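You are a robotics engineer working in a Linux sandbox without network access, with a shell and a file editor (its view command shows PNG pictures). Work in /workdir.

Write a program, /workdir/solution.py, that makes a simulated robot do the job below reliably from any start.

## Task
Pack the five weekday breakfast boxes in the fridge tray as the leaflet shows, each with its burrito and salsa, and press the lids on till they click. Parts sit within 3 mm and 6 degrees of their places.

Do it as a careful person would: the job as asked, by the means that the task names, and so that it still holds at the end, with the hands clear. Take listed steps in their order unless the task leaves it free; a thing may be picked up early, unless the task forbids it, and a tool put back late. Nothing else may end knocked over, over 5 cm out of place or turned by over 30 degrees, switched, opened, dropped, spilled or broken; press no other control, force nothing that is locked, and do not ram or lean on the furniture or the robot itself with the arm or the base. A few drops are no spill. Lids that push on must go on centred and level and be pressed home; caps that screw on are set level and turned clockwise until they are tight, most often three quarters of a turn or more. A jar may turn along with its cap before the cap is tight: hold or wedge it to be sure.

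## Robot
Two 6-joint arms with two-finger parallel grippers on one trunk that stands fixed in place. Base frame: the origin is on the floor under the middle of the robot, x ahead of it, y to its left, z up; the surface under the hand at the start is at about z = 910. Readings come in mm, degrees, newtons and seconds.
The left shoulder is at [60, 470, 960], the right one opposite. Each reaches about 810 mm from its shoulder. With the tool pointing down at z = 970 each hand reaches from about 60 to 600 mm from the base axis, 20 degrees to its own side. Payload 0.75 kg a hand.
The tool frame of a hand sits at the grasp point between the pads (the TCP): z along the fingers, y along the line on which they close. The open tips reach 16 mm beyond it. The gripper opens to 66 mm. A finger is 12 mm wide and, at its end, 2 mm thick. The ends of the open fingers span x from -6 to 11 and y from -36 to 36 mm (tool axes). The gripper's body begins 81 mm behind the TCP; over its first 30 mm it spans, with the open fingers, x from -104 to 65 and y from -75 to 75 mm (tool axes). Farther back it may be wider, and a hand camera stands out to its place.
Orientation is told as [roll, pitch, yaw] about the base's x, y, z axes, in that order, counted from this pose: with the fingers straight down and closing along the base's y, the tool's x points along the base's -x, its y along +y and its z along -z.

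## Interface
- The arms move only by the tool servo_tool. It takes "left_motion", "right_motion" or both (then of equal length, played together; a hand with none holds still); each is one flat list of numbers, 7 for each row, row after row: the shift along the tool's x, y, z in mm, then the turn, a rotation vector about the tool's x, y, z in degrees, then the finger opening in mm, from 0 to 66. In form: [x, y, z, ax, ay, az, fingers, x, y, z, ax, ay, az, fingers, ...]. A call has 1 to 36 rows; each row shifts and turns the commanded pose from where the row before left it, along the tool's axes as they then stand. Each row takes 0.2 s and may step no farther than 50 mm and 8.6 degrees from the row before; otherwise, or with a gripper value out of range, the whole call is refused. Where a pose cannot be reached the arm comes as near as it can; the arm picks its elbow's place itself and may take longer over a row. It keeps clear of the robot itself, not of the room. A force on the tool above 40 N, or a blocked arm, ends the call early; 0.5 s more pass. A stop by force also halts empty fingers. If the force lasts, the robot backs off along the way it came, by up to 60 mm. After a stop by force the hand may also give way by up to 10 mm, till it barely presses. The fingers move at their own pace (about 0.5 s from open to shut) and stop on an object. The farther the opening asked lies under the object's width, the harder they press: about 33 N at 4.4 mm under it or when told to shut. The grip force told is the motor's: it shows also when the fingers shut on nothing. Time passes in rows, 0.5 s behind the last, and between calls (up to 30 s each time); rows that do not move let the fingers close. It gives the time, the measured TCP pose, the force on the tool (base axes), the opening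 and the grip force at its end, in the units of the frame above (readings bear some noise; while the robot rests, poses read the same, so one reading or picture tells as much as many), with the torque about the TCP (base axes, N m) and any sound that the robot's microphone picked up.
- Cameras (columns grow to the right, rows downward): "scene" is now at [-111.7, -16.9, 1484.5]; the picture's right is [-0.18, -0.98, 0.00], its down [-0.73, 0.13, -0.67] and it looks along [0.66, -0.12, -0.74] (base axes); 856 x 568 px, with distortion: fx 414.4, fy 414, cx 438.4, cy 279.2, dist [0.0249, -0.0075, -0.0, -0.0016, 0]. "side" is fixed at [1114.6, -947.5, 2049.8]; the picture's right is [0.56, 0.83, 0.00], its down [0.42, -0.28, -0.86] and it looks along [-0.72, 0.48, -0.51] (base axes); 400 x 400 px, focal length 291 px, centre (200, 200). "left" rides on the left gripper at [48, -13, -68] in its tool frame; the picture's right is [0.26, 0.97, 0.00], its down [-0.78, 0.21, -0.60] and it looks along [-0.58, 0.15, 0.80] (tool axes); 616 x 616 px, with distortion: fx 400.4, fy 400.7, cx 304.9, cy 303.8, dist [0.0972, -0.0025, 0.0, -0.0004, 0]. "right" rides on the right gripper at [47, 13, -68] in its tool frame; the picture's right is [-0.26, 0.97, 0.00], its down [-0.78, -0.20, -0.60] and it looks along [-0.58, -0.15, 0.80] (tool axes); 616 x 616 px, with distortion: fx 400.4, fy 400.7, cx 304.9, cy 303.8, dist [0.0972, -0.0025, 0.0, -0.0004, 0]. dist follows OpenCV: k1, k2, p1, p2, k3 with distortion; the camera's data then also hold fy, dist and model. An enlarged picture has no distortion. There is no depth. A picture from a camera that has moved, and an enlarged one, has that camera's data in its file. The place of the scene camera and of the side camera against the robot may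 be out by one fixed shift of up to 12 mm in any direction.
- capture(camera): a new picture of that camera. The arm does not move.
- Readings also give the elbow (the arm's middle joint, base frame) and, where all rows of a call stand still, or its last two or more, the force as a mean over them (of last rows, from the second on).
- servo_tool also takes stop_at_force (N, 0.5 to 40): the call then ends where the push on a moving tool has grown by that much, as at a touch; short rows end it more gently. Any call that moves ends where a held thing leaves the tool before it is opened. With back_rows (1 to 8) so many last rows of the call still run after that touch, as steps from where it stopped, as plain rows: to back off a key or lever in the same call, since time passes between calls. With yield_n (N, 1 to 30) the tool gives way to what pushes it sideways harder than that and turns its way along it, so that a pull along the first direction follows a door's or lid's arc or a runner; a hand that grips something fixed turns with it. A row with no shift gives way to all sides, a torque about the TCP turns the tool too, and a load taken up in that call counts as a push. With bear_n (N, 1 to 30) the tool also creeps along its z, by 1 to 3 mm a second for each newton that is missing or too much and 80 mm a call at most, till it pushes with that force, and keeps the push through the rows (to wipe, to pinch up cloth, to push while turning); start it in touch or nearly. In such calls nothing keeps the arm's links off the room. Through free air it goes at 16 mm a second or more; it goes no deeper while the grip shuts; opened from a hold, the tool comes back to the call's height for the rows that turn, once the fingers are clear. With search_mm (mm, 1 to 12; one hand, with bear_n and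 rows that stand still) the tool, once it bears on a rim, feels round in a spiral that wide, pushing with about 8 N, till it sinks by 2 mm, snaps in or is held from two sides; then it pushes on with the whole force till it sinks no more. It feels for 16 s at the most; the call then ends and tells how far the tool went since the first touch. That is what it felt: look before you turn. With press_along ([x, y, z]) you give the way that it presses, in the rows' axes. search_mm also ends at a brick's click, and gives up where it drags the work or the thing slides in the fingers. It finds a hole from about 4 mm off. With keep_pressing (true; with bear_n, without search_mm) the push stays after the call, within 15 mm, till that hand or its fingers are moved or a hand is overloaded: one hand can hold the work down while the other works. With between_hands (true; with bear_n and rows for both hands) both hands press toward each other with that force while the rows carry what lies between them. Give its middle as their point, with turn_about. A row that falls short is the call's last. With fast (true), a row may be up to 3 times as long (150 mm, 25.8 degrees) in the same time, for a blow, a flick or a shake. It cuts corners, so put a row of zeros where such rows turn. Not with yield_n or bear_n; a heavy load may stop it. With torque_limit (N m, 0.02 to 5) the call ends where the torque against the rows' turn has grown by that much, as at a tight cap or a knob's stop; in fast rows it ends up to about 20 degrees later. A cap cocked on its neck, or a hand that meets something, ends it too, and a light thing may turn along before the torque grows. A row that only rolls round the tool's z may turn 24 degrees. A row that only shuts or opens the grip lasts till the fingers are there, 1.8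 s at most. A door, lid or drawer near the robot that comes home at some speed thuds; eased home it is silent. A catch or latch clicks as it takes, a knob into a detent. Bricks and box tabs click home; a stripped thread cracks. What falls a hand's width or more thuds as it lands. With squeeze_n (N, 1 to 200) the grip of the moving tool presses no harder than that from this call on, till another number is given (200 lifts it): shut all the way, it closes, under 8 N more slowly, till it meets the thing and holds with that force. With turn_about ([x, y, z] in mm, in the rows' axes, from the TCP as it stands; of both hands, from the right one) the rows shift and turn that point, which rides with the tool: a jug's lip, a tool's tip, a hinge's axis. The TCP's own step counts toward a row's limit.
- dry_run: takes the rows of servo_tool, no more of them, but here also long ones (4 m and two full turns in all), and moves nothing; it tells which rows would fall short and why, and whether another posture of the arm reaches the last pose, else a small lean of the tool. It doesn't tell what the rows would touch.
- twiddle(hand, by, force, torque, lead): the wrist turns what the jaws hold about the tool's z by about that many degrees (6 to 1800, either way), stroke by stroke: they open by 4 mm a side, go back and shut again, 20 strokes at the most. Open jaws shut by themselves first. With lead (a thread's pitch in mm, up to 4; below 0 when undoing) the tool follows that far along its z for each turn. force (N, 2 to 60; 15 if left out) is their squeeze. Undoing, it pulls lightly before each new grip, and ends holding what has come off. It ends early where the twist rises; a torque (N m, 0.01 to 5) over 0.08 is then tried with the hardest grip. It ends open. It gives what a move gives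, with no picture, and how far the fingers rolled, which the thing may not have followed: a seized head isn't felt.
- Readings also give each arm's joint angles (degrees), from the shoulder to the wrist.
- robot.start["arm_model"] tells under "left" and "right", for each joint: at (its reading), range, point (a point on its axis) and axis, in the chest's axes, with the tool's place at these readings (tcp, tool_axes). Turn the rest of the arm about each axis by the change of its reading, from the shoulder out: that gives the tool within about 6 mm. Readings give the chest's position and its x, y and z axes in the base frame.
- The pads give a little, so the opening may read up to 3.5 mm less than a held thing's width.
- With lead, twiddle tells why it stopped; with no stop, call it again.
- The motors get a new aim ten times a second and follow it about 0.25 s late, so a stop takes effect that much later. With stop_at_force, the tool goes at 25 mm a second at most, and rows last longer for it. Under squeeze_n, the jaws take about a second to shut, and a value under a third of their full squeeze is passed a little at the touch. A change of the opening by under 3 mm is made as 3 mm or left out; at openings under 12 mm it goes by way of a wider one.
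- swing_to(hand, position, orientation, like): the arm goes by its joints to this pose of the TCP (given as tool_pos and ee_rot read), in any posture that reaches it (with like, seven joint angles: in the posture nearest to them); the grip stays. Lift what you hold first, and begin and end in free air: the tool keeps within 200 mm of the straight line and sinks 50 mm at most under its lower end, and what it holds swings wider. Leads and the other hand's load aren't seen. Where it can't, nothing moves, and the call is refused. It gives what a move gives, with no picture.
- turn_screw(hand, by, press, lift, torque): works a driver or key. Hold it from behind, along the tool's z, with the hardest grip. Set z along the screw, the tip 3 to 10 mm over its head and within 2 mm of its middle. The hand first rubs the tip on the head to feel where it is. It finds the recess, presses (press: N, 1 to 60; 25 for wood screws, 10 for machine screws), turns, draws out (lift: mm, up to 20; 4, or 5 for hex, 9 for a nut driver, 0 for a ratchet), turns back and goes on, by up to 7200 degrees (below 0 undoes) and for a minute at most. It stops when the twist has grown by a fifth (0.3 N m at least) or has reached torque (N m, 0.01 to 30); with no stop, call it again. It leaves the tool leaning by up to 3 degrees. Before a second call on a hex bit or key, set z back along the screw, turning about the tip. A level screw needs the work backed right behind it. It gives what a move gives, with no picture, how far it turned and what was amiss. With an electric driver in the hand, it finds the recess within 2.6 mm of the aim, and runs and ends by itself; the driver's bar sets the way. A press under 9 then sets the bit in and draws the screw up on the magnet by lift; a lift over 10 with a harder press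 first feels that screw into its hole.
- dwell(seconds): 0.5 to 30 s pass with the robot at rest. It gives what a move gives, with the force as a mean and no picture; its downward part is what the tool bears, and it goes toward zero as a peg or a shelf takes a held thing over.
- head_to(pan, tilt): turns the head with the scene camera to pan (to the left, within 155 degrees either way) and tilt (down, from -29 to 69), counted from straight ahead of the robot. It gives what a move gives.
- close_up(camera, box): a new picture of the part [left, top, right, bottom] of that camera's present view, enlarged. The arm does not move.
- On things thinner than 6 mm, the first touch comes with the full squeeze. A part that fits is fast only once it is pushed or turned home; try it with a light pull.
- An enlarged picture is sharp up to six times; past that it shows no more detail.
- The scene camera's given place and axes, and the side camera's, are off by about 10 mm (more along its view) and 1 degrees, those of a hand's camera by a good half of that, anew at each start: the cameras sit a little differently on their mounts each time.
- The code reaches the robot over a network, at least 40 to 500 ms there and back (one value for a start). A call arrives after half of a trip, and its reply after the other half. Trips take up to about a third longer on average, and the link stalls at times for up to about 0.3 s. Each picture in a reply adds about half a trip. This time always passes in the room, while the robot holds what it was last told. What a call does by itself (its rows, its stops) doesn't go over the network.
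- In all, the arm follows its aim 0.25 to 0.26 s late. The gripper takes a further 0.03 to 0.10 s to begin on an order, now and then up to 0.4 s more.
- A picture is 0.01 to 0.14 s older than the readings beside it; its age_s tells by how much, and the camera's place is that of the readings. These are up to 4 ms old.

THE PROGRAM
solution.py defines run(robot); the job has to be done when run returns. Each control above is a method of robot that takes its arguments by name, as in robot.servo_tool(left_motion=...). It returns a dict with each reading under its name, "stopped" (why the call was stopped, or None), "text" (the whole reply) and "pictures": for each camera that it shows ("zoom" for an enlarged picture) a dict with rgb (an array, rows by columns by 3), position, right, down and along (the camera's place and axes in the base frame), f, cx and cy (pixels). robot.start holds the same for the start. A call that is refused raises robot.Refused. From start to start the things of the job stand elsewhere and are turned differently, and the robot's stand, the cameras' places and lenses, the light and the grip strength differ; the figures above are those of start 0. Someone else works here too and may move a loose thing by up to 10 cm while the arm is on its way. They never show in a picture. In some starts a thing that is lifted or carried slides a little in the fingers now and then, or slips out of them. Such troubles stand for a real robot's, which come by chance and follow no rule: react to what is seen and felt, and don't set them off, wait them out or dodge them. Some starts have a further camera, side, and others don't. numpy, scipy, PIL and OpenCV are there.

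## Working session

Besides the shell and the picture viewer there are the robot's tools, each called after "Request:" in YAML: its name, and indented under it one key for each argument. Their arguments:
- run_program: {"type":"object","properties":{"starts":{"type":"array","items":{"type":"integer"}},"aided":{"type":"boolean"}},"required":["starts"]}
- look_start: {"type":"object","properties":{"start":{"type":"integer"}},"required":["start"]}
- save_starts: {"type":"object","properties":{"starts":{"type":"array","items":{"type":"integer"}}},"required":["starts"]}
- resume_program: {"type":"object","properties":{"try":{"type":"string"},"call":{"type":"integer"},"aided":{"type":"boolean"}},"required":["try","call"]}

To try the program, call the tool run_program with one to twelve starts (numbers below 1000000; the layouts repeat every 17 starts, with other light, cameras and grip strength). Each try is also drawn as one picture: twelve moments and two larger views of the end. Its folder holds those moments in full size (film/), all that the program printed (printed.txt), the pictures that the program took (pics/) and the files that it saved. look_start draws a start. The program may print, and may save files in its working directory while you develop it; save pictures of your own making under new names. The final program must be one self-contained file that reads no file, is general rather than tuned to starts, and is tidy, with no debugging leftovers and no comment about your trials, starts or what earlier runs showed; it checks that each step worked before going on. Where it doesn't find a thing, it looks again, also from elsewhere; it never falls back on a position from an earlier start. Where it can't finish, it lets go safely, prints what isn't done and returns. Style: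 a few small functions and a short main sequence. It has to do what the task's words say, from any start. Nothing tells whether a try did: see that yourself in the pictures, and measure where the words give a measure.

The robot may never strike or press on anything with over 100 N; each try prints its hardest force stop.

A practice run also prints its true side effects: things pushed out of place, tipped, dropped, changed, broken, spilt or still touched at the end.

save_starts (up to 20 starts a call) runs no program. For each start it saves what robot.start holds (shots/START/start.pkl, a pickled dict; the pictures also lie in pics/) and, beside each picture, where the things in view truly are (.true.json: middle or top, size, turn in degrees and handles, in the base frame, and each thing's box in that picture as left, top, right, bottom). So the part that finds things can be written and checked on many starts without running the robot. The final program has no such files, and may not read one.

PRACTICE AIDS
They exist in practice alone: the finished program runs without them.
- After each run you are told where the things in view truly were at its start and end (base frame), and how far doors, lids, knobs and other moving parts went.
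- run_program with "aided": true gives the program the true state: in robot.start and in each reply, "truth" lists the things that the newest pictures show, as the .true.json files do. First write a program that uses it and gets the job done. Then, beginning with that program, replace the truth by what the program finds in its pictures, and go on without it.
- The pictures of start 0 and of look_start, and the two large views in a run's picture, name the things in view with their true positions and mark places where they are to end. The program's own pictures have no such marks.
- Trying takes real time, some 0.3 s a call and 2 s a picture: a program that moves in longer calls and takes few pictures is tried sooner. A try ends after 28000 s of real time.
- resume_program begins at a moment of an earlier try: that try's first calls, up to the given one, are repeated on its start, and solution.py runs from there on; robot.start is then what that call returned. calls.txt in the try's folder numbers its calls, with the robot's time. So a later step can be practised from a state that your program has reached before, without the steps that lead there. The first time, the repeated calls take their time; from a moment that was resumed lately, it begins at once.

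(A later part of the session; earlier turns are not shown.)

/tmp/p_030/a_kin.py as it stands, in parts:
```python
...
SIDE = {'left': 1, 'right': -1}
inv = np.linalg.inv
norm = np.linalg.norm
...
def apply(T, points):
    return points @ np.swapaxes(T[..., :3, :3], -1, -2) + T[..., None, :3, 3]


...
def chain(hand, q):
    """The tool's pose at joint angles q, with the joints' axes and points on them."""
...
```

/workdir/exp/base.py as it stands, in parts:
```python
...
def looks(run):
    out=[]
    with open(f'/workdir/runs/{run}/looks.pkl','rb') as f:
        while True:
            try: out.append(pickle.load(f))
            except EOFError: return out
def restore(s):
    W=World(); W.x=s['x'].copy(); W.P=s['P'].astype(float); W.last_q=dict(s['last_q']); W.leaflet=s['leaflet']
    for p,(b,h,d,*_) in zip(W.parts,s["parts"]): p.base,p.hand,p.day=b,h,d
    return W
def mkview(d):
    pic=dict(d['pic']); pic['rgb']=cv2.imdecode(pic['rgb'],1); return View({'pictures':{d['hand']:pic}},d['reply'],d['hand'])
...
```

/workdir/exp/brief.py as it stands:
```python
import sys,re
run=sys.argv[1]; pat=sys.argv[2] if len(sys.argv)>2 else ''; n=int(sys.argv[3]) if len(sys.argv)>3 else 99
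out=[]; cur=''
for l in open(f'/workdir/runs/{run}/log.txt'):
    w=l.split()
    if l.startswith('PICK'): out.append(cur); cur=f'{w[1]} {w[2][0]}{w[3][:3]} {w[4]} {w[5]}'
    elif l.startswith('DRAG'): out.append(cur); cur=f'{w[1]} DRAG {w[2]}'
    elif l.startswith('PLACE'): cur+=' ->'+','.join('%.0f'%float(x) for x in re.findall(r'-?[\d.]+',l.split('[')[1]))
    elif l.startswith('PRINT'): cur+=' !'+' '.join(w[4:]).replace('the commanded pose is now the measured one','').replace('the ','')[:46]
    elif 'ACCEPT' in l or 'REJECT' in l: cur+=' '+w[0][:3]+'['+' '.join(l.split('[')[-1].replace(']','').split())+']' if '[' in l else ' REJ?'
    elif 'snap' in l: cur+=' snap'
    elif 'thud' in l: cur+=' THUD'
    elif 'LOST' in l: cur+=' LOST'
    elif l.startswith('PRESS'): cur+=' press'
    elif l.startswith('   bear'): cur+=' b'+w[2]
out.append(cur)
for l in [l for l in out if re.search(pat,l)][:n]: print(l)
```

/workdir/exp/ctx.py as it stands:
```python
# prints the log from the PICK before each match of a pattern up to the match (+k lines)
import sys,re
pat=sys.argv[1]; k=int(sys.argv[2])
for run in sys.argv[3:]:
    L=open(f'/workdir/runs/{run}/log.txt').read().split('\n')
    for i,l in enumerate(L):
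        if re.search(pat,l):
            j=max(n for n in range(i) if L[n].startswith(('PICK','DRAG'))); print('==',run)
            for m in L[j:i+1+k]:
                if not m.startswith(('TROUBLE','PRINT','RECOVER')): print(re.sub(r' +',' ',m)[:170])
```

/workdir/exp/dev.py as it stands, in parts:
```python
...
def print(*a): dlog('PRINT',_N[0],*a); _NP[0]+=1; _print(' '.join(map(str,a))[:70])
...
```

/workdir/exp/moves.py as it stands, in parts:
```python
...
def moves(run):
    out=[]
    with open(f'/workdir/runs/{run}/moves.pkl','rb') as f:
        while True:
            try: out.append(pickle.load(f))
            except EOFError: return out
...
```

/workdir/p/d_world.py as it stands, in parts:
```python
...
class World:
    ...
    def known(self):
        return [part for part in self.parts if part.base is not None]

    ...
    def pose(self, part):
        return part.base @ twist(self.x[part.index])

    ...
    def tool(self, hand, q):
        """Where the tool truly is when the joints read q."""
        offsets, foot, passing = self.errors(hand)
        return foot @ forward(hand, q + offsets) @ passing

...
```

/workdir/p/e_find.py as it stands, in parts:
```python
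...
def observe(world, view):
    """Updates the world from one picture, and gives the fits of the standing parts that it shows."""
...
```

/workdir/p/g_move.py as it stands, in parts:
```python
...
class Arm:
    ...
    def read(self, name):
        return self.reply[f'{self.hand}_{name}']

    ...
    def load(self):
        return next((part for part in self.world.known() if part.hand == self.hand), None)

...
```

```bash
cd /workdir && python3 exp/ctx.py 'PRINT.*(has moved|missed|red box has sl|over its place|box does not go)' 6 032_start{36,40,50,22,38,47} | cut -c1-160
```

```text
== 032_start36
PICK 93 green box (321,349,910,-79) L30/35
 look 96 l t=236 rbox:1.00/60 rbur:1.00/23 LOST green box
 fingers 97 66.0 -> 65.8 0.0 3.6s
INSPECT 99 [327.3 307.3]
 look 101 l t=251 rbox:1.00/69 rbur:1.00/35 +green box(327,420,910,-79)
ADVANCE 101
PICK 102 green box (327,420,910,-79) L0/41
== 032_start40
PICK 369 red burrito (339,157,910,-1) L3/41
 look 371 l t=862 gtra:1.00/49 LOST red burrito
 fingers 372 61.4 -> 61.4 0.0 2.7s
INSPECT 374 [329. 159.4]
 look 376 l t=874 gtra:1.00/147 rbox:1.00/41 obox:1.00/24 +red burrito(337,103,910,-2)
ADVANCE 376
PICK 377 red burrito (337,103,910,-2) L3/35
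== 032_start40
PICK 481 red cup (319,-211,910,0) R0/46
 look 483 r t=1101 gtra:1.00/52
 fingers 484 61.4 -> 61.4 0.0 2.3s
INSPECT 486 [ 305. -209.]
 look 488 r t=1114 gtra:1.00/152 gbox:1.00/31 bbox:1.00/53 rcup:1.00/48 clid:0.90/39 clid:0.77/31
ADVANCE 488
PICK 489 red cup (381,-206,910,1) R0/51
== 032_start50
PICK 147 yellow box (742,246,910,-31) L-45/35
 look 149 l t=384 obox:1.00/32 LOST yellow box
 fingers 150 66.0 -> 65.8 0.1 2.2s
INSPECT 152 [695.6 274.6]
 look 154 l t=394 obox:1.00/73
ADVANCE 154
SEEK 154 yellow box [742.3 246.2]
== 032_start22
PICK 156 yellow box (773,265,910,-136) Lp81/41
 look 158 l t=376 
INSPECT 158 [773.5 265.4]
 look 160 l t=379 
 look 162 l t=383 
 settle 162 0.9 n 0 d=593
 settle 164 0.6 n 1 d=593
 stroke 166 0 1.6 n 2 [ 0.8 1. 0. 1. 0.8 -0.1] F [11.1, -3.4, 0.6]
 fingers 167 0 -> 0.0 24.4 1.3s
 fingers 169 6.0 -> 6.1 0.2 1.2s
INSPECT 171 [706.5 219.3]
 look 173 l t=402 gtra:0.95/55 obox:1.00/50
ADVANCE 173
SEEK 173 yellow box [773.9 265.6]
== 032_start22
PICK 256 red box (436,287,910,-90) L0/35
 look 259 l t=578 rbox:1.00/88
 settle 259 1.1 n 0 d=407
 settle 260 1.0 n 0 d=407
 stroke 261 0 -0.0 n 1 [ 0.6 -1. -0. 0.6 -0.8 0.2] F [3.2, -1.4, -0.7]
 fingers 262 0 -> 56.4 22.5 1.2s
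 look 264 l t=587 
 load 264 1.00/43 held [-0. 0. -0. -0. 0.1 -0.2] op 56.4
PLACE 264 red box [550.3 108.8 915.1] 0
 look 267 l t=602 obox:0.91/23
 load 267 0.29/42 held [ 0. -0. -0. -0. -0. -0.] op 54.3
 settle 270 0.8 n 0 d=409
 stroke 271 1 -2.2 n 1 [-0.4 0.7 -0.1 0.9 0.7 0.1] F [0.9, -0.6, -0.5]
 fingers 272 59.8 -> 59.7 0.1 1.2s
INSPECT 274 [436.2 298.7]
 look 276 l t=632 gtra:1.00/60 rbur:1.00/21 gbur:0.98/66 rbur:1.00/64 +red box(436,288,910,-91)
== 032_start38
PICK 194 orange box (644,290,910,-95) Lp-56/35
 look 196 l t=566 obox:1.00/49
 settle 196 0.6 n 0 d=589
 settle 199 0.8 n 2 d=589
 stroke 201 0 1.3 n 2 [-0.4 0.4 0. -0.4 0.4 0. ] F [-6.6, -0.4, -1.3]
 fingers 202 0 -> 2.2 31.1 1.6s
 look 204 l t=582 
 load 204 1.00/29 held [ 0.3 -2. -1.9 -3.2 0.2 -0.2] op 1.8
PLACE 204 orange box [554.5 5. 916. ] -1
 look 207 l t=598 gtra:1.00/21 ybox:1.00/33
 load 207 1.00/29 held [-0.4 -0.2 -0.3 -0.2 0.2 -0. ] op 1.8
 settle 210 0.8 n 3 d=610
 stroke 211 12 7.8 n 1 [-0.7 -0.8 0.4 -0.7 -0.4 -0.4] F [-1.8, 2.9, -1.0]
 look 212 l t=610 
 load 212 1.00/29 held [-0. -0.1 -0. -0. 0. -0. ] op 1.8
 settle 219 4.7 n 7 d=610
 settle 226 2.3 n 4 d=588
 ~ 228 box[641, 298, 929][1, 0, 0]
 stroke 229 1 0.1 n 3 [-0.7 -0. 0.2 4.4 -0.5 -0.2] F [9.8, 1.4, 6.9]
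 ~ 230 box[643, 297, 926][1, 0, 0]
 fingers 230 7.8 -> 7.9 0.1 1.6s
== 032_start47
PICK 117 yellow box (796,435,910,103) Lp81/41
 look 120 l t=330 ybox:1.00/49
 settle 121 0.5 n 1 d=596
 settle 123 0.5 n 1 d=596
 stroke 125 0 -1.4 n 2 [ 1.3 1.8 -0. 1.5 1.9 -0. ] F [-6.8, -0.2, -2.5]
 ~ 126 box[795, 431, 926][0, 2, 0]
 fingers 126 0 -> 2.2 33.3 1.6s
 look 128 l t=345 
 load 128 None held [-0. 0. 0. 0. 0. -0.] op 1.8
PLACE 128 yellow box [520. 440. 910.] 90
 look 132 l t=366 obox:1.00/26
 load 132 None held [-0. 0. 0. 0. 0. -0.] op 1.9
 settle 133 0.9 n 1 d=350
 stroke 134 12 0.3 n 1 [ 0.1 -0.4 -0.6 0.7 -0.4 0.6] F [0.4, -0.4, -0.7]
 ~ 135 box[522, 437, 930][0, -1, 0]
 look 135 l t=371 
 load 135 None held [-0. 0. 0. 0. 0. -0.] op 1.9
 ~ 137 box[522, 438, 930][0, 1, 0]
 settle 137 0.4 n 2 d=350
 ~ 139 box[525, 437, 926][2, 0, 0]
 ~ 140 box[526, 438, 926][1, 1, 0]
 ~ 141 box[528, 438, 926][2, 0, 0]
 stroke 141 -0.5 5.1 n 4 [ 6.2 0.8 -0.7 8.6 0.8 0.7] F [-2.8, 0.1, 9.4]
 settle 146 1.9 n 1 d=596
 ~ 147 box[794, 431, 926][-1, 0, 0]
 ~ 148 box[795, 431, 926][1, 0, 0]
 ~ 150 box[796, 431, 926][1, 0, 0]
 stroke 150 1 4.1 n 4 [-0. -0.1 -0.5 0.7 0.1 0.5] F [12.7, 0.2, 6.5]
```

```bash
cd /workdir && cat > /tmp/m.py <<'E'
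exec(open('/workdir/exp/base.py').read())
def stream(f):
    with open(f,'rb') as h:
        while True:
            try: yield pickle.load(h)
            except EOFError: return
np.set_printoptions(precision=0)
for m in stream('/workdir/runs/032_start41/moves.pkl'):
    if m['n'] in (710,711):
        for q in m['c'][::3]: T,a,p=chain(m['hand'],q); print(m['n'],q,'tcp',T[:3,3],'elbow',p[2],'wrist',p[3])
np.set_printoptions(precision=1)
for run in sorted(glob.glob('/workdir/runs/03[02]*')):
    Q={h:np.array([q for m in stream(run+'/moves.pkl') if m['hand']==h for q in m['c'] if q is not None]) for h in SIDE}
    print(run[-11:],*[(h,Q[h][:,:3].min(0),Q[h][:,:3].max(0)) for h in SIDE])
E
python3 /tmp/m.py | sed 's/array//g'; python3 exp/brief.py 032_start40 cup | cut -c1-120
```

```text
711 [-47.  -6. 117.  35.  90.  39.] tcp [ 313. -575. 1008.] elbow [  77. -489. 1265.] wrist [ 269. -695. 1161.]
711 [-47.  -9. 113.  35.  96.  42.] tcp [ 309. -571. 1038.] elbow [  70. -481. 1266.] wrist [ 268. -693. 1190.]
711 [-45.  -9. 113.  34.  97.  40.] tcp [ 305. -561. 1037.] elbow [  69. -480. 1266.] wrist [ 273. -686. 1190.]
711 [-42.  -9. 114.  32. 100.  35.] tcp [ 295. -543. 1036.] elbow [  68. -477. 1266.] wrist [ 283. -672. 1188.]
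711 [-37. -10. 115.  28. 104.  28.] tcp [ 277. -521. 1034.] elbow [  66. -474. 1266.] wrist [ 296. -649. 1186.]
711 [-31. -11. 117.  22. 108.  19.] tcp [ 253. -504. 1032.] elbow [  63. -472. 1266.] wrist [ 311. -619. 1184.]
711 [-23. -11. 118.  13. 112.   6.] tcp [ 229. -497. 1029.] elbow [  61. -471. 1266.] wrist [ 326. -584. 1181.]
711 [-15. -10. 117.   2. 113.  -8.] tcp [ 222. -505. 1026.] elbow [  69. -472. 1266.] wrist [ 346. -544. 1177.]
711 [ -5.  -8. 116. -10. 111. -23.] tcp [ 235. -519. 1022.] elbow [  79. -472. 1265.] wrist [ 363. -498. 1174.]
711 [  4.  -4. 113. -22. 107. -38.] tcp [ 277. -524. 1019.] elbow [  97. -467. 1264.] wrist [ 381. -446. 1170.]
711 [ 14.   1. 107. -31. 100. -51.] tcp [ 343. -506. 1017.] elbow [ 122. -455. 1259.] wrist [ 399. -386. 1167.]
711 [ 23.   7. 100. -39.  91. -63.] tcp [ 417. -453. 1017.] elbow [ 149. -432. 1250.] wrist [ 413. -319. 1164.]
711 [ 32.  14.  90. -43.  83. -74.] tcp [ 480. -370. 1017.] elbow [ 172. -401. 1236.] wrist [ 419. -248. 1162.]
711 [ 39.  22.  79. -45.  76. -84.] tcp [ 520. -270. 1018.] elbow [ 188. -365. 1217.] wrist [ 416. -178. 1161.]
711 [ 46.  29.  68. -44.  70. -94.] tcp [ 535. -171. 1018.] elbow [ 197. -329. 1194.] wrist [ 405. -115. 1159.]
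711 [  51.   35.   57.  -42.   67. -103.] tcp [ 532.  -89. 1019.] elbow [ 200. -298. 1171.] wrist [ 390.  -66. 1158.]
711 [  54.   40.   49.  -40.   65. -109.] tcp [ 522.  -32. 1021.] elbow [ 201. -276. 1151.] wrist [ 377.  -34. 1158.]
711 [  56.   43.   44.  -39.   65. -113.] tcp [ 515.   -6. 1021.] elbow [ 200. -265. 1139.] wrist [ 370.  -19. 1157.]
711 [  56.   43.   43.  -39.   65. -113.] tcp [ 515.   -5. 1021.] elbow [ 200. -265. 1138.] wrist [ 369.  -18. 1157.]
030_start18 ('left', ([ -8.6, -36.6,  19.4]), ([ 73.3,  49.2, 143.2])) ('right', ([-19.9, -36.2,  21. ]), ([ 68.9,  57.9, 125.2]))
030_start20 ('left', ([ -0.6, -28.8,  23.5]), ([ 77.2,  54. , 112.6])) ('right', ([ -1.7, -24.6,  19. ]), ([ 83.3,  54.4, 116.2]))
030_start22 ('left', ([-30. , -36.4,   0.8]), ([ 69.5,  61.5, 121.7])) ('right', ([-17.8, -36. ,  20. ]), ([ 80.6,  55.6, 126.7]))
030_start25 ('left', ([-25.5, -28.4,  20. ]), ([ 71.8,  60.4, 120.3])) ('right', ([ -0.3, -24.4,  21.7]), ([ 73.7,  56.9, 122.4]))
030_start27 ('left', ([ -8.3, -35.1,  21.5]), ([ 65.2,  59.8, 113.7])) ('right', ([-26.2, -36.9,  18.6]), ([ 76.9,  59.8, 120.4]))
030_start28 ('left', ([ -1.4, -28.6,  15.3]), ([ 78. ,  57.3, 138. ])) ('right', ([ -1.1, -24.2,  21.7]), ([ 75.8,  56.2, 127.4]))
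030_start31 ('left', ([ -2.3, -29.1,   1.7]), ([ 72.6,  64.8, 114.1])) ('right', ([-19.1, -24.5,  22.7]), ([ 70.7,  55.1, 124.6]))
030_start32 ('left', ([-19.2, -36.2,  22. ]), ([ 68.1,  56.3, 115.6])) ('right', ([ -9.3, -40.7,  17.1]), ([ 77. ,  55.7, 120.8]))
032_start22 ('left', ([-21.1, -29.1,  21.4]), ([ 69.1,  57.6, 121. ])) ('right', ([-11.1, -28.8,  31.1]), ([ 70. ,  51.3, 123.9]))
032_start34 ('left', ([ -0.2, -28.8,  26.1]), ([ 72.9,  52.8, 117.2])) ('right', ([-54.4, -28.6,  20.7]), ([ 72.3,  59.7, 126.7]))
032_start36 ('left', ([-20.3, -29. ,  21.9]), ([ 72.3,  56.5, 116.9])) ('right', ([-25. , -24.1,  18.3]), ([ 68.1,  61.1, 122.1]))
032_start38 ('left', ([ -3.3, -29.4,  -0.2]), ([ 72.6,  62.7, 110. ])) ('right', ([ -9.3, -22.1,  22.3]), ([ 71.6,  58.1, 125. ]))
032_start40 ('left', ([-18. , -29.2,  21.9]), ([ 68.9,  56.4, 116.9])) ('right', ([-14.3, -24.3,  22.1]), ([ 74.3,  52.2, 131.5]))
032_start41 ('left', ([ -4.4, -28.8,  21.9]), ([ 65.5,  52.4, 115.3])) ('right', ([-49.6, -28.5,  20.7]), ([ 76.6,  55. , 128.1]))
032_start43 ('left', ([-21.1, -28.5,  25.7]), ([ 65.3,  51.7, 113.3])) ('right', ([-39.8, -24.5,  16.5]), ([ 76. ,  64.2, 122.9]))
032_start46 ('left', ([-26.2, -38.3,  24.7]), ([ 66.5,  52.9, 145.1])) ('right', ([-18.6, -24.7,  31.3]), ([ 73. ,  53.3, 125. ]))
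032_start47 ('left', ([-10.8, -28.9,  21.5]), ([ 70. ,  55.1, 120.7])) ('right', ([-16.2, -29.5,  29.7]), ([ 70. ,  51.7, 125.8]))
032_start50 ('left', ([-18.9, -34.6,  35.1]), ([ 74.6,  52. , 142.2])) ('right', ([-13.1, -21.6,  34.8]), ([ 72. ,  43.6, 122.4]))
398 rcup (450,-342,910,0) R0/28 ->501,-253,918,0 ACC[1.2 0.2 0.3 0.5]
422 gcup (373,-273,910,-0) R0/28 ->502,-167,918,0 ACC[0.1 0.6 0.1 0.2]
442 gcup (328,-346,910,1) R0/35 ->502,-81,918,0 ACC[-1. -0.5 0.1 0.3]
459 rcup (319,-211,910,0) R0/35 ->501,5,918,0 ACC[-0.1 -0.5 -0.1 0.2]
481 rcup (319,-211,910,0) R0/46 !red cup has moved
489 rcup (381,-206,910,1) R0/51 ->501,91,918,0 ACC[0.7 1.4 0.2 0.1] ACC[-1.2 0.4 0.5 -0.6] ACC[0.6 -0.4 0.1 -1.6] ACC[0.
```

```bash
cd /workdir && awk '/^PICK 459/{f=1} /^PLACE 49/{f=0} f' runs/032_start40/log.txt | grep -v settle | cut -c1-170; grep -n "+red cup" runs/032_start40/log.txt | sed -E 's/ [a-z]{4}:[0-9.]+\/[0-9]+//g' | cut -c1-200; python3 - <<'E'
exec(open('/workdir/exp/base.py').read())
last=None
for d in looks('032_start40'):
    W=restore(d['world']); s=[None if p.base is None else ('hand' if p.hand else tuple((W.pose(p)[:3,3]/10).round().astype(int).tolist())) for p in W.parts if (p.kind,p.hue)==('cup','red')]
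    if s!=last: print(d['n'],s)
    last=s
E
```

```text
PICK 459 red cup (319,-211,910,0) R0/35
  look 461 r t=1059 
INSPECT 461 [ 319.3 -210.8]
  look 463 r t=1063 gtra:1.00/131
  look 465 r t=1066 
   stroke 467 0 1.1 n 1 [-0.4  1.3  0.  -0.2  1.4 -0.1] F [0.7, 1.2, 1.0]
   fingers 468 0 -> 41.5 10.7 1.9s
  look 470 r t=1077 
   load 470 0.97/37 held [ 0.1 -0.1  0.1 -0.   0.   0. ] op 41.5
PLACE 470 red cup [501.3   5.1 918.4] 0
  look 472 r t=1082 gtra:0.95/56 rbox:1.00/34 obox:1.00/29
   load 472 0.84/37 held [ 0.4  0.3 -0.8 -0.   0.1 -0. ] op 41.5
   stroke 473 12 -1.4 n 1 [ 0.9  0.7 -0.   0.9  0.9  0. ] F [-0.2, 1.0, -2.2]
  look 474 r t=1085 gtra:1.00/31 obox:0.86/35
   load 474 0.73/37 held [ 0. -0.  0. -0.  0.  0.] op 41.5
   ~ 476 cup[498, -3, 941][1, 0, 0]
   stroke 476 -0.5 1.9 n 1 [ 0.9 -0.2  0.2  0.9 -0.3 -0.2] F [1.1, 1.5, 0.1]
   ~ 477 cup[498, -3, 940][0, 0, -1]
   fingers 477 46.5 -> 46.6 0.1 1.3s
  look 480 r t=1096 gtra:1.00/97 rbox:1.00/31 obox:1.00/84 rcup:1.00/48
   result [-0.1 -0.5  0.2  0.3 -0.3  0.1]
   ACCEPT red cup 1 [-0.  -0.5  0.5 -0. ] [-0.1 -0.5 -0.1  0.2]
ADVANCE 480
PICK 481 red cup (319,-211,910,0) R0/46
  look 483 r t=1101 gtra:1.00/52
TROUBLE in pick the red cup has moved
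PRINT 483 Trying again: the red cup has moved
RECOVER 483 
   fingers 484 61.4 -> 61.4 0.0 2.3s
INSPECT 486 [ 305. -209.]
  look 488 r t=1114 gtra:1.00/152 gbox:1.00/31 bbox:1.00/53 rcup:1.00/48 clid:0.90/39 clid:0.77/31
ADVANCE 488
PICK 489 red cup (381,-206,910,1) R0/51
  look 492 r t=1128 gtra:1.00/45 rcup:1.00/48
   stroke 495 0 -0.0 n 1 [-0.1 -0.1 -0.  -0.  -0.2 -0.1] F [1.3, -1.4, -1.0]
   ~ 496 cup[375, -210, 930][-1, 2, 0]
   fingers 496 0 -> 41.1 11.2 2.1s
  look 498 r t=1140 gtra:1.00/50
   load 498 0.95/37 held [-0.4  1.6  0.3 -0.   0.   0. ] op 41.1
2:  look 4 r t=9  +red cup(450,-349,910,-0) +red cup(321,-214,910,0) +green cup(327,-350,910,0) +green cup(374,-276,910,-0) +red cup(321,-214,910,0)
2 [None, None, None]
7 [(45, -35, 91), (32, -21, 91), (32, -21, 91)]
31 [(45, -34, 91), (32, -21, 91), (32, -21, 91)]
407 ['hand', (32, -21, 91), (32, -21, 91)]
421 [(50, -25, 92), (32, -21, 91), (32, -21, 91)]
470 [(50, -25, 92), (32, -21, 91), 'hand']
480 [(50, -25, 92), (32, -21, 91), (50, 0, 92)]
488 [(50, -25, 92), (38, -21, 91), (50, 0, 92)]
498 [(50, -25, 92), 'hand', (50, 0, 92)]
513 [(50, -25, 92), (50, 9, 92), (50, 0, 92)]
```

```bash
cd /workdir && cat > /tmp/a.py <<'E'
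import glob,re,collections
C=collections.Counter()
for run in sorted(glob.glob('/workdir/runs/03[02]*')):
    L=open(run+'/log.txt').read().split('\n')
    for i,l in enumerate(L):
        if l.startswith('PICK') or l.startswith('DRAG'):
            w=l.split(); key=w[2][0]+w[3][:3] if l[0]=='P' else 'clid'; C[key[1:]]+=1
            if L[i+2].startswith('INSPECT') or L[i+3].startswith('INSPECT'):
                ls=[m for m in L[i+1:i+8] if m.startswith('  look')][:3]
                if not any('TROUBLE' in m for m in L[i:i+5]): print(run[-11:],l[:50],[' '.join(re.findall(key+r':\S+',m)) for m in ls])
print(C)
E
python3 /tmp/a.py
```

```text
030_start18 PICK 542 red burrito (462,212,910,93) L3/51 ['', 'rbur:0.76/38', '']
030_start18 PICK 666 red burrito (467,213,910,90) L3/20 ['', 'rbur:0.70/46', '']
030_start18 PICK 814 red burrito (467,213,910,91) L3/28 ['', 'rbur:0.61/46', '']
030_start18 PICK 924 red burrito (466,213,910,-91) L3/20 ['', '', '']
030_start25 DRAG 684 (765,-391,910,101) ['', '', '']
030_start25 DRAG 704 (689,-408,910,112) ['', '', '']
030_start27 PICK 710 green burrito (404,-112,910,161) R3/46 ['', '', '']
030_start27 PICK 721 green burrito (452,-165,910,-0) R3/28 ['', '', '']
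030_start27 PICK 753 green burrito (385,-105,910,-0) R3/51 ['', 'gbur:0.68/60', '']
030_start27 PICK 774 green burrito (386,-103,910,-1) R3/55 ['', 'gbur:0.69/62', 'gbur:0.60/58']
030_start27 PICK 794 green burrito (386,-102,910,-2) R3/20 ['', 'gbur:0.68/62', '']
030_start27 PICK 817 green burrito (385,-102,910,-1) R3/41 ['', '', 'gbur:0.60/58']
030_start27 PICK 898 green burrito (452,-166,910,179) R3/28 ['', 'gbur:0.71/42', '']
030_start27 PICK 929 green burrito (398,-108,910,9) R3/51 ['', 'gbur:0.61/62', '']
030_start27 PICK 956 green burrito (400,-97,910,21) R3/10 ['', 'gbur:0.64/58', 'gbur:0.61/56']
030_start27 PICK 1002 green burrito (455,-149,910,-1) R3/20 ['', 'gbur:0.60/43']
030_start27 PICK 1018 green burrito (396,-98,910,24) R3/55 ['', 'gbur:0.72/60', 'gbur:0.62/56']
030_start27 PICK 1357 green burrito (453,-149,910,-1) R3/20 ['gbur:0.80/50', 'gbur:0.90/48', 'gbur:0.76/49']
030_start31 DRAG 716 (675,-440,910,87) ['clid:0.80/41', 'clid:0.90/21 clid:1.00/41', 'clid:0.80/41']
030_start31 DRAG 841 (785,-418,910,76) ['', 'clid:1.00/58', '']
032_start22 PICK 156 yellow box (773,265,910,-136) Lp81/41 ['', '', '']
032_start22 DRAG 686 (716,-429,910,85) ['', 'clid:1.00/21', '']
032_start34 DRAG 636 (781,-464,910,100) ['', 'clid:0.97/38', '']
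032_start34 DRAG 658 (695,-479,910,102) ['', 'clid:1.00/20', '']
032_start36 DRAG 835 (769,-439,910,66) ['', '', '']
032_start40 PICK 459 red cup (319,-211,910,0) R0/35 ['', '', '']
032_start40 DRAG 665 (758,-518,911,61) ['', 'clid:1.00/30', '']
032_start41 DRAG 767 (751,-410,910,116) ['', 'clid:1.00/25', '']
032_start43 DRAG 635 (770,-429,911,69) ['clid:1.00/23', 'clid:1.00/36', '']
032_start46 DRAG 681 (732,-392,910,78) ['', '', '']
Counter({'bur': 361, 'box': 188, 'lid': 117, 'cup': 97})
```

```bash
cd /workdir && cat > /tmp/w.py <<'E'
exec(open('/workdir/exp/base.py').read()); import re
def stream(f):
    with open(f,'rb') as h:
        while True:
            try: yield pickle.load(h)
            except EOFError: return
np.set_printoptions(precision=1)
for run in sorted(glob.glob('/workdir/runs/032*')):
    L=open(run+'/log.txt').read().split('\n'); M=K=None
    for i,l in enumerate(L):
        if l.startswith('PICK') and 'burrito' in l and 915<int(l.split(',')[2])<925:
            if M is None: M={m['n']:m for m in stream(run+'/moves.pkl')}; K={d['n']:d for d in stream(run+'/looks.pkl')}
            blk=L[i:]; blk=blk[:next(k for k,m in enumerate(blk) if m.startswith(('PLACE','RECOVER')))]
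            d=K[int([m for m in blk if m.startswith('  look')][0].split()[1])]; W=restore(d['world']); observe(W,mkview(d)); hand=d['hand']
            xy=np.array(re.findall(r'-?\d+',l.split('(')[1])[:2],float); near=lambda k:min((p for p in W.known() if p.kind==k),key=lambda p:norm(W.pose(p)[:2,3]-xy))
            B=inv(W.pose(near('box'))); print(run[-2:],l.split()[1],l.split()[-1],'bur in box',(B@W.pose(near('burrito')))[:3,3],'op',d['reply'][hand+'_opening'],'FAIL' if any('TROUBLE' in m for m in blk) else 'ok')
            out=[]
            for m in blk:
                if m.startswith('   stroke'):
                    w=m.split(); n=int(w[1])
                    for k in range(n-int(w[5])+1,n+1):
                        T=B@W.tool(hand,M[k]['q']); pts=apply(T,np.array([(x,0,16.2) for x in(-2.3,7.4)])); out.append('%.1f/%.1f'%(pts[:,1].mean(),pts[:,2].min()))
                    out.append('|')
            print('      tip y/z in box:',*out)
E
python3 /tmp/w.py
```

```text
36 359 L3/41 bur in box [26.9 -0.9  2.3] op 54.0 FAIL
      tip y/z in box: -1.7/33.3 -1.4/33.6 -2.5/31.8 -2.6/31.9 | -1.5/32.7 -1.6/33.2 -1.7/32.7 -1.9/32.6 | -2.6/32.3 -2.7/32.0 -3.0/32.1 -2.4/32.0 |
36 384 L3/46 bur in box [27.3  0.6  2.5] op 54.0 FAIL
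      tip y/z in box: -1.6/33.5 -1.9/32.4 -1.7/31.6 -2.4/30.9 | 0.4/33.3 -0.4/33.3 -2.2/33.1 -2.0/31.5 | -0.7/32.3 -0.2/32.2 -0.4/32.1 -0.5/31.5 |
36 412 L3/28 bur in box [26.6  1.2  2.7] op 54.9 FAIL
      tip y/z in box: 0.8/33.1 0.4/33.3 -0.4/32.7 -0.2/32.5 | -1.0/33.2 -1.3/32.7 -2.1/32.5 -2.3/33.1 | 0.4/33.0 -1.0/32.3 -3.1/31.5 -1.6/32.8 |
36 437 L3/35 bur in box [27.1 -4.9  2.6] op 54.5 ok
      tip y/z in box: -6.3/28.0 |
36 462 L3/41 bur in box [26.2 -3.6  2.2] op 53.8 ok
      tip y/z in box: -4.9/30.7 -4.6/29.4 -4.9/29.2 |
36 493 L3/41 bur in box [25.  -2.8  2.1] op 53.8 ok
      tip y/z in box: -4.1/30.6 -4.5/29.5 -4.9/28.4 |
36 516 L3/41 bur in box [23.9 -3.3  2.3] op 54.0 ok
      tip y/z in box: -4.7/30.4 -5.4/28.6 |
38 417 L3/41 bur in box [26.8 -0.2  2.1] op 42.8 ok
      tip y/z in box: 0.0/30.2 -0.5/29.5 0.0/29.2 |
38 443 L3/35 bur in box [27.2 -0.7  1.8] op 55.1 FAIL
      tip y/z in box: -1.6/32.9 -1.7/33.5 | -0.4/33.5 -0.1/33.0 | -1.1/33.0 -1.5/32.7 -1.3/32.0 -1.6/32.4 |
38 465 L3/41 bur in box [26.8 -0.   1.7] op 54.7 FAIL
      tip y/z in box: -1.1/33.0 -1.4/33.1 | -1.6/33.1 -2.3/32.5 -2.7/32.5 -2.7/32.3 | -0.9/32.6 -1.4/31.7 -1.7/31.5 -1.7/31.3 |
38 494 L3/28 bur in box [26.7  2.   1.8] op 55.1 FAIL
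      tip y/z in box: 1.1/32.2 0.5/32.2 -0.2/32.3 -0.4/32.1 | 1.5/31.4 0.6/31.3 2.0/31.5 1.8/31.5 | -2.4/31.1 -3.6/30.2 -3.5/30.9 -4.8/29.8 |
38 521 L3/46 bur in box [26.4 -3.9  1.7] op 55.1 ok
      tip y/z in box: -4.3/31.9 -4.9/30.4 -4.8/29.8 -5.5/28.7 |
38 776 R3/41 bur in box [26.1  1.4  1.9] op 56.2 FAIL
      tip y/z in box: 1.5/35.0 2.0/33.0 | 2.5/33.2 2.7/32.7 2.7/33.2 3.7/31.8 | 2.8/33.0 3.0/32.0 4.0/32.5 4.1/32.3 |
40 341 L3/55 bur in box [23.2 -0.7  2. ] op 43.4 ok
      tip y/z in box: -2.5/32.6 -2.7/32.3 -2.7/32.7 -2.3/31.1 |
41 369 L3/41 bur in box [26.3 -1.1  2.3] op 55.1 FAIL
      tip y/z in box: -1.1/33.2 -1.0/33.4 -2.0/33.2 -1.5/33.0 | -0.7/32.9 -1.6/33.0 -2.0/32.7 -2.5/32.0 | -1.4/32.9 -1.7/32.5 -1.5/32.4 -2.0/32.3 |
41 396 L3/46 bur in box [26.3  0.2  2.5] op 55.5 FAIL
      tip y/z in box: -1.4/33.0 -1.2/32.3 -1.6/32.0 -1.7/31.6 | -0.4/32.0 -1.4/32.1 -2.3/32.0 -1.2/32.0 | 0.2/31.7 -0.4/31.7 -0.2/31.7 -0.3/31.3 |
41 426 L3/41 bur in box [26.2 -0.7  2.5] op 43.3 ok
      tip y/z in box: -0.5/30.3 -0.7/29.8 -0.5/29.1 |
47 329 L3/41 bur in box [26.9 -0.7  1.9] op 54.0 FAIL
      tip y/z in box: -1.4/33.2 -1.9/32.6 -1.7/32.9 -2.2/33.5 | -0.9/33.4 -1.0/32.5 -2.0/33.4 -2.4/33.4 | -2.0/33.0 -2.2/32.8 -2.3/33.0 -2.4/32.6 |
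47 353 L3/46 bur in box [26.9 -0.8  2.3] op 54.5 FAIL
      tip y/z in box: -1.4/32.9 -2.0/32.0 -2.6/31.9 -2.5/30.9 | -0.1/33.1 -0.1/32.6 -0.4/32.6 -0.7/31.9 | -1.4/31.5 -1.7/32.1 -1.8/32.3 -2.1/31.7 |
47 379 L3/51 bur in box [26.7 -0.7  2.3] op 54.0 FAIL
      tip y/z in box: -0.9/32.4 -1.7/32.7 -2.5/31.7 -2.6/32.4 | -1.7/32.1 -1.8/31.8 -1.8/31.4 -1.6/31.3 | -1.4/32.0 -1.6/31.4 -1.6/31.4 -2.5/30.5 |
47 409 L3/46 bur in box [26.3 -0.2  2.3] op 43.9 ok
      tip y/z in box: 2.1/30.7 1.7/29.5 |
50 309 R3/28 bur in box [25.9  2.6  2.6] op 55.2 FAIL
      tip y/z in box: 1.7/33.4 1.9/32.8 2.9/33.4 3.2/33.0 | 3.5/32.2 3.5/32.1 3.8/31.9 4.1/32.0 | 3.7/32.7 4.0/32.1 4.6/31.9 4.9/31.6 |
50 333 R3/35 bur in box [28.2  3.2  2.7] op 55.0 ok
      tip y/z in box: 2.8/32.0 3.2/32.8 3.4/31.9 3.6/31.8 | 4.9/27.1 |
```

```bash
cd /workdir; ls; wc -l p/*.py; cat build.sh
```

```text
build.sh
exp
p
pics
runs
shots
solution.py
src
start0
v
  127 p/a_kin.py
   85 p/b_model.py
  144 p/c_view.py
  165 p/d_world.py
  197 p/e_find.py
  237 p/f_plan.py
  239 p/g_move.py
   74 p/h_look.py
  342 p/i_job.py
 1610 total
#!/bin/bash
cd /workdir; cat p/[a-y]_*.py exp/dev.py "$@" > solution.py
```

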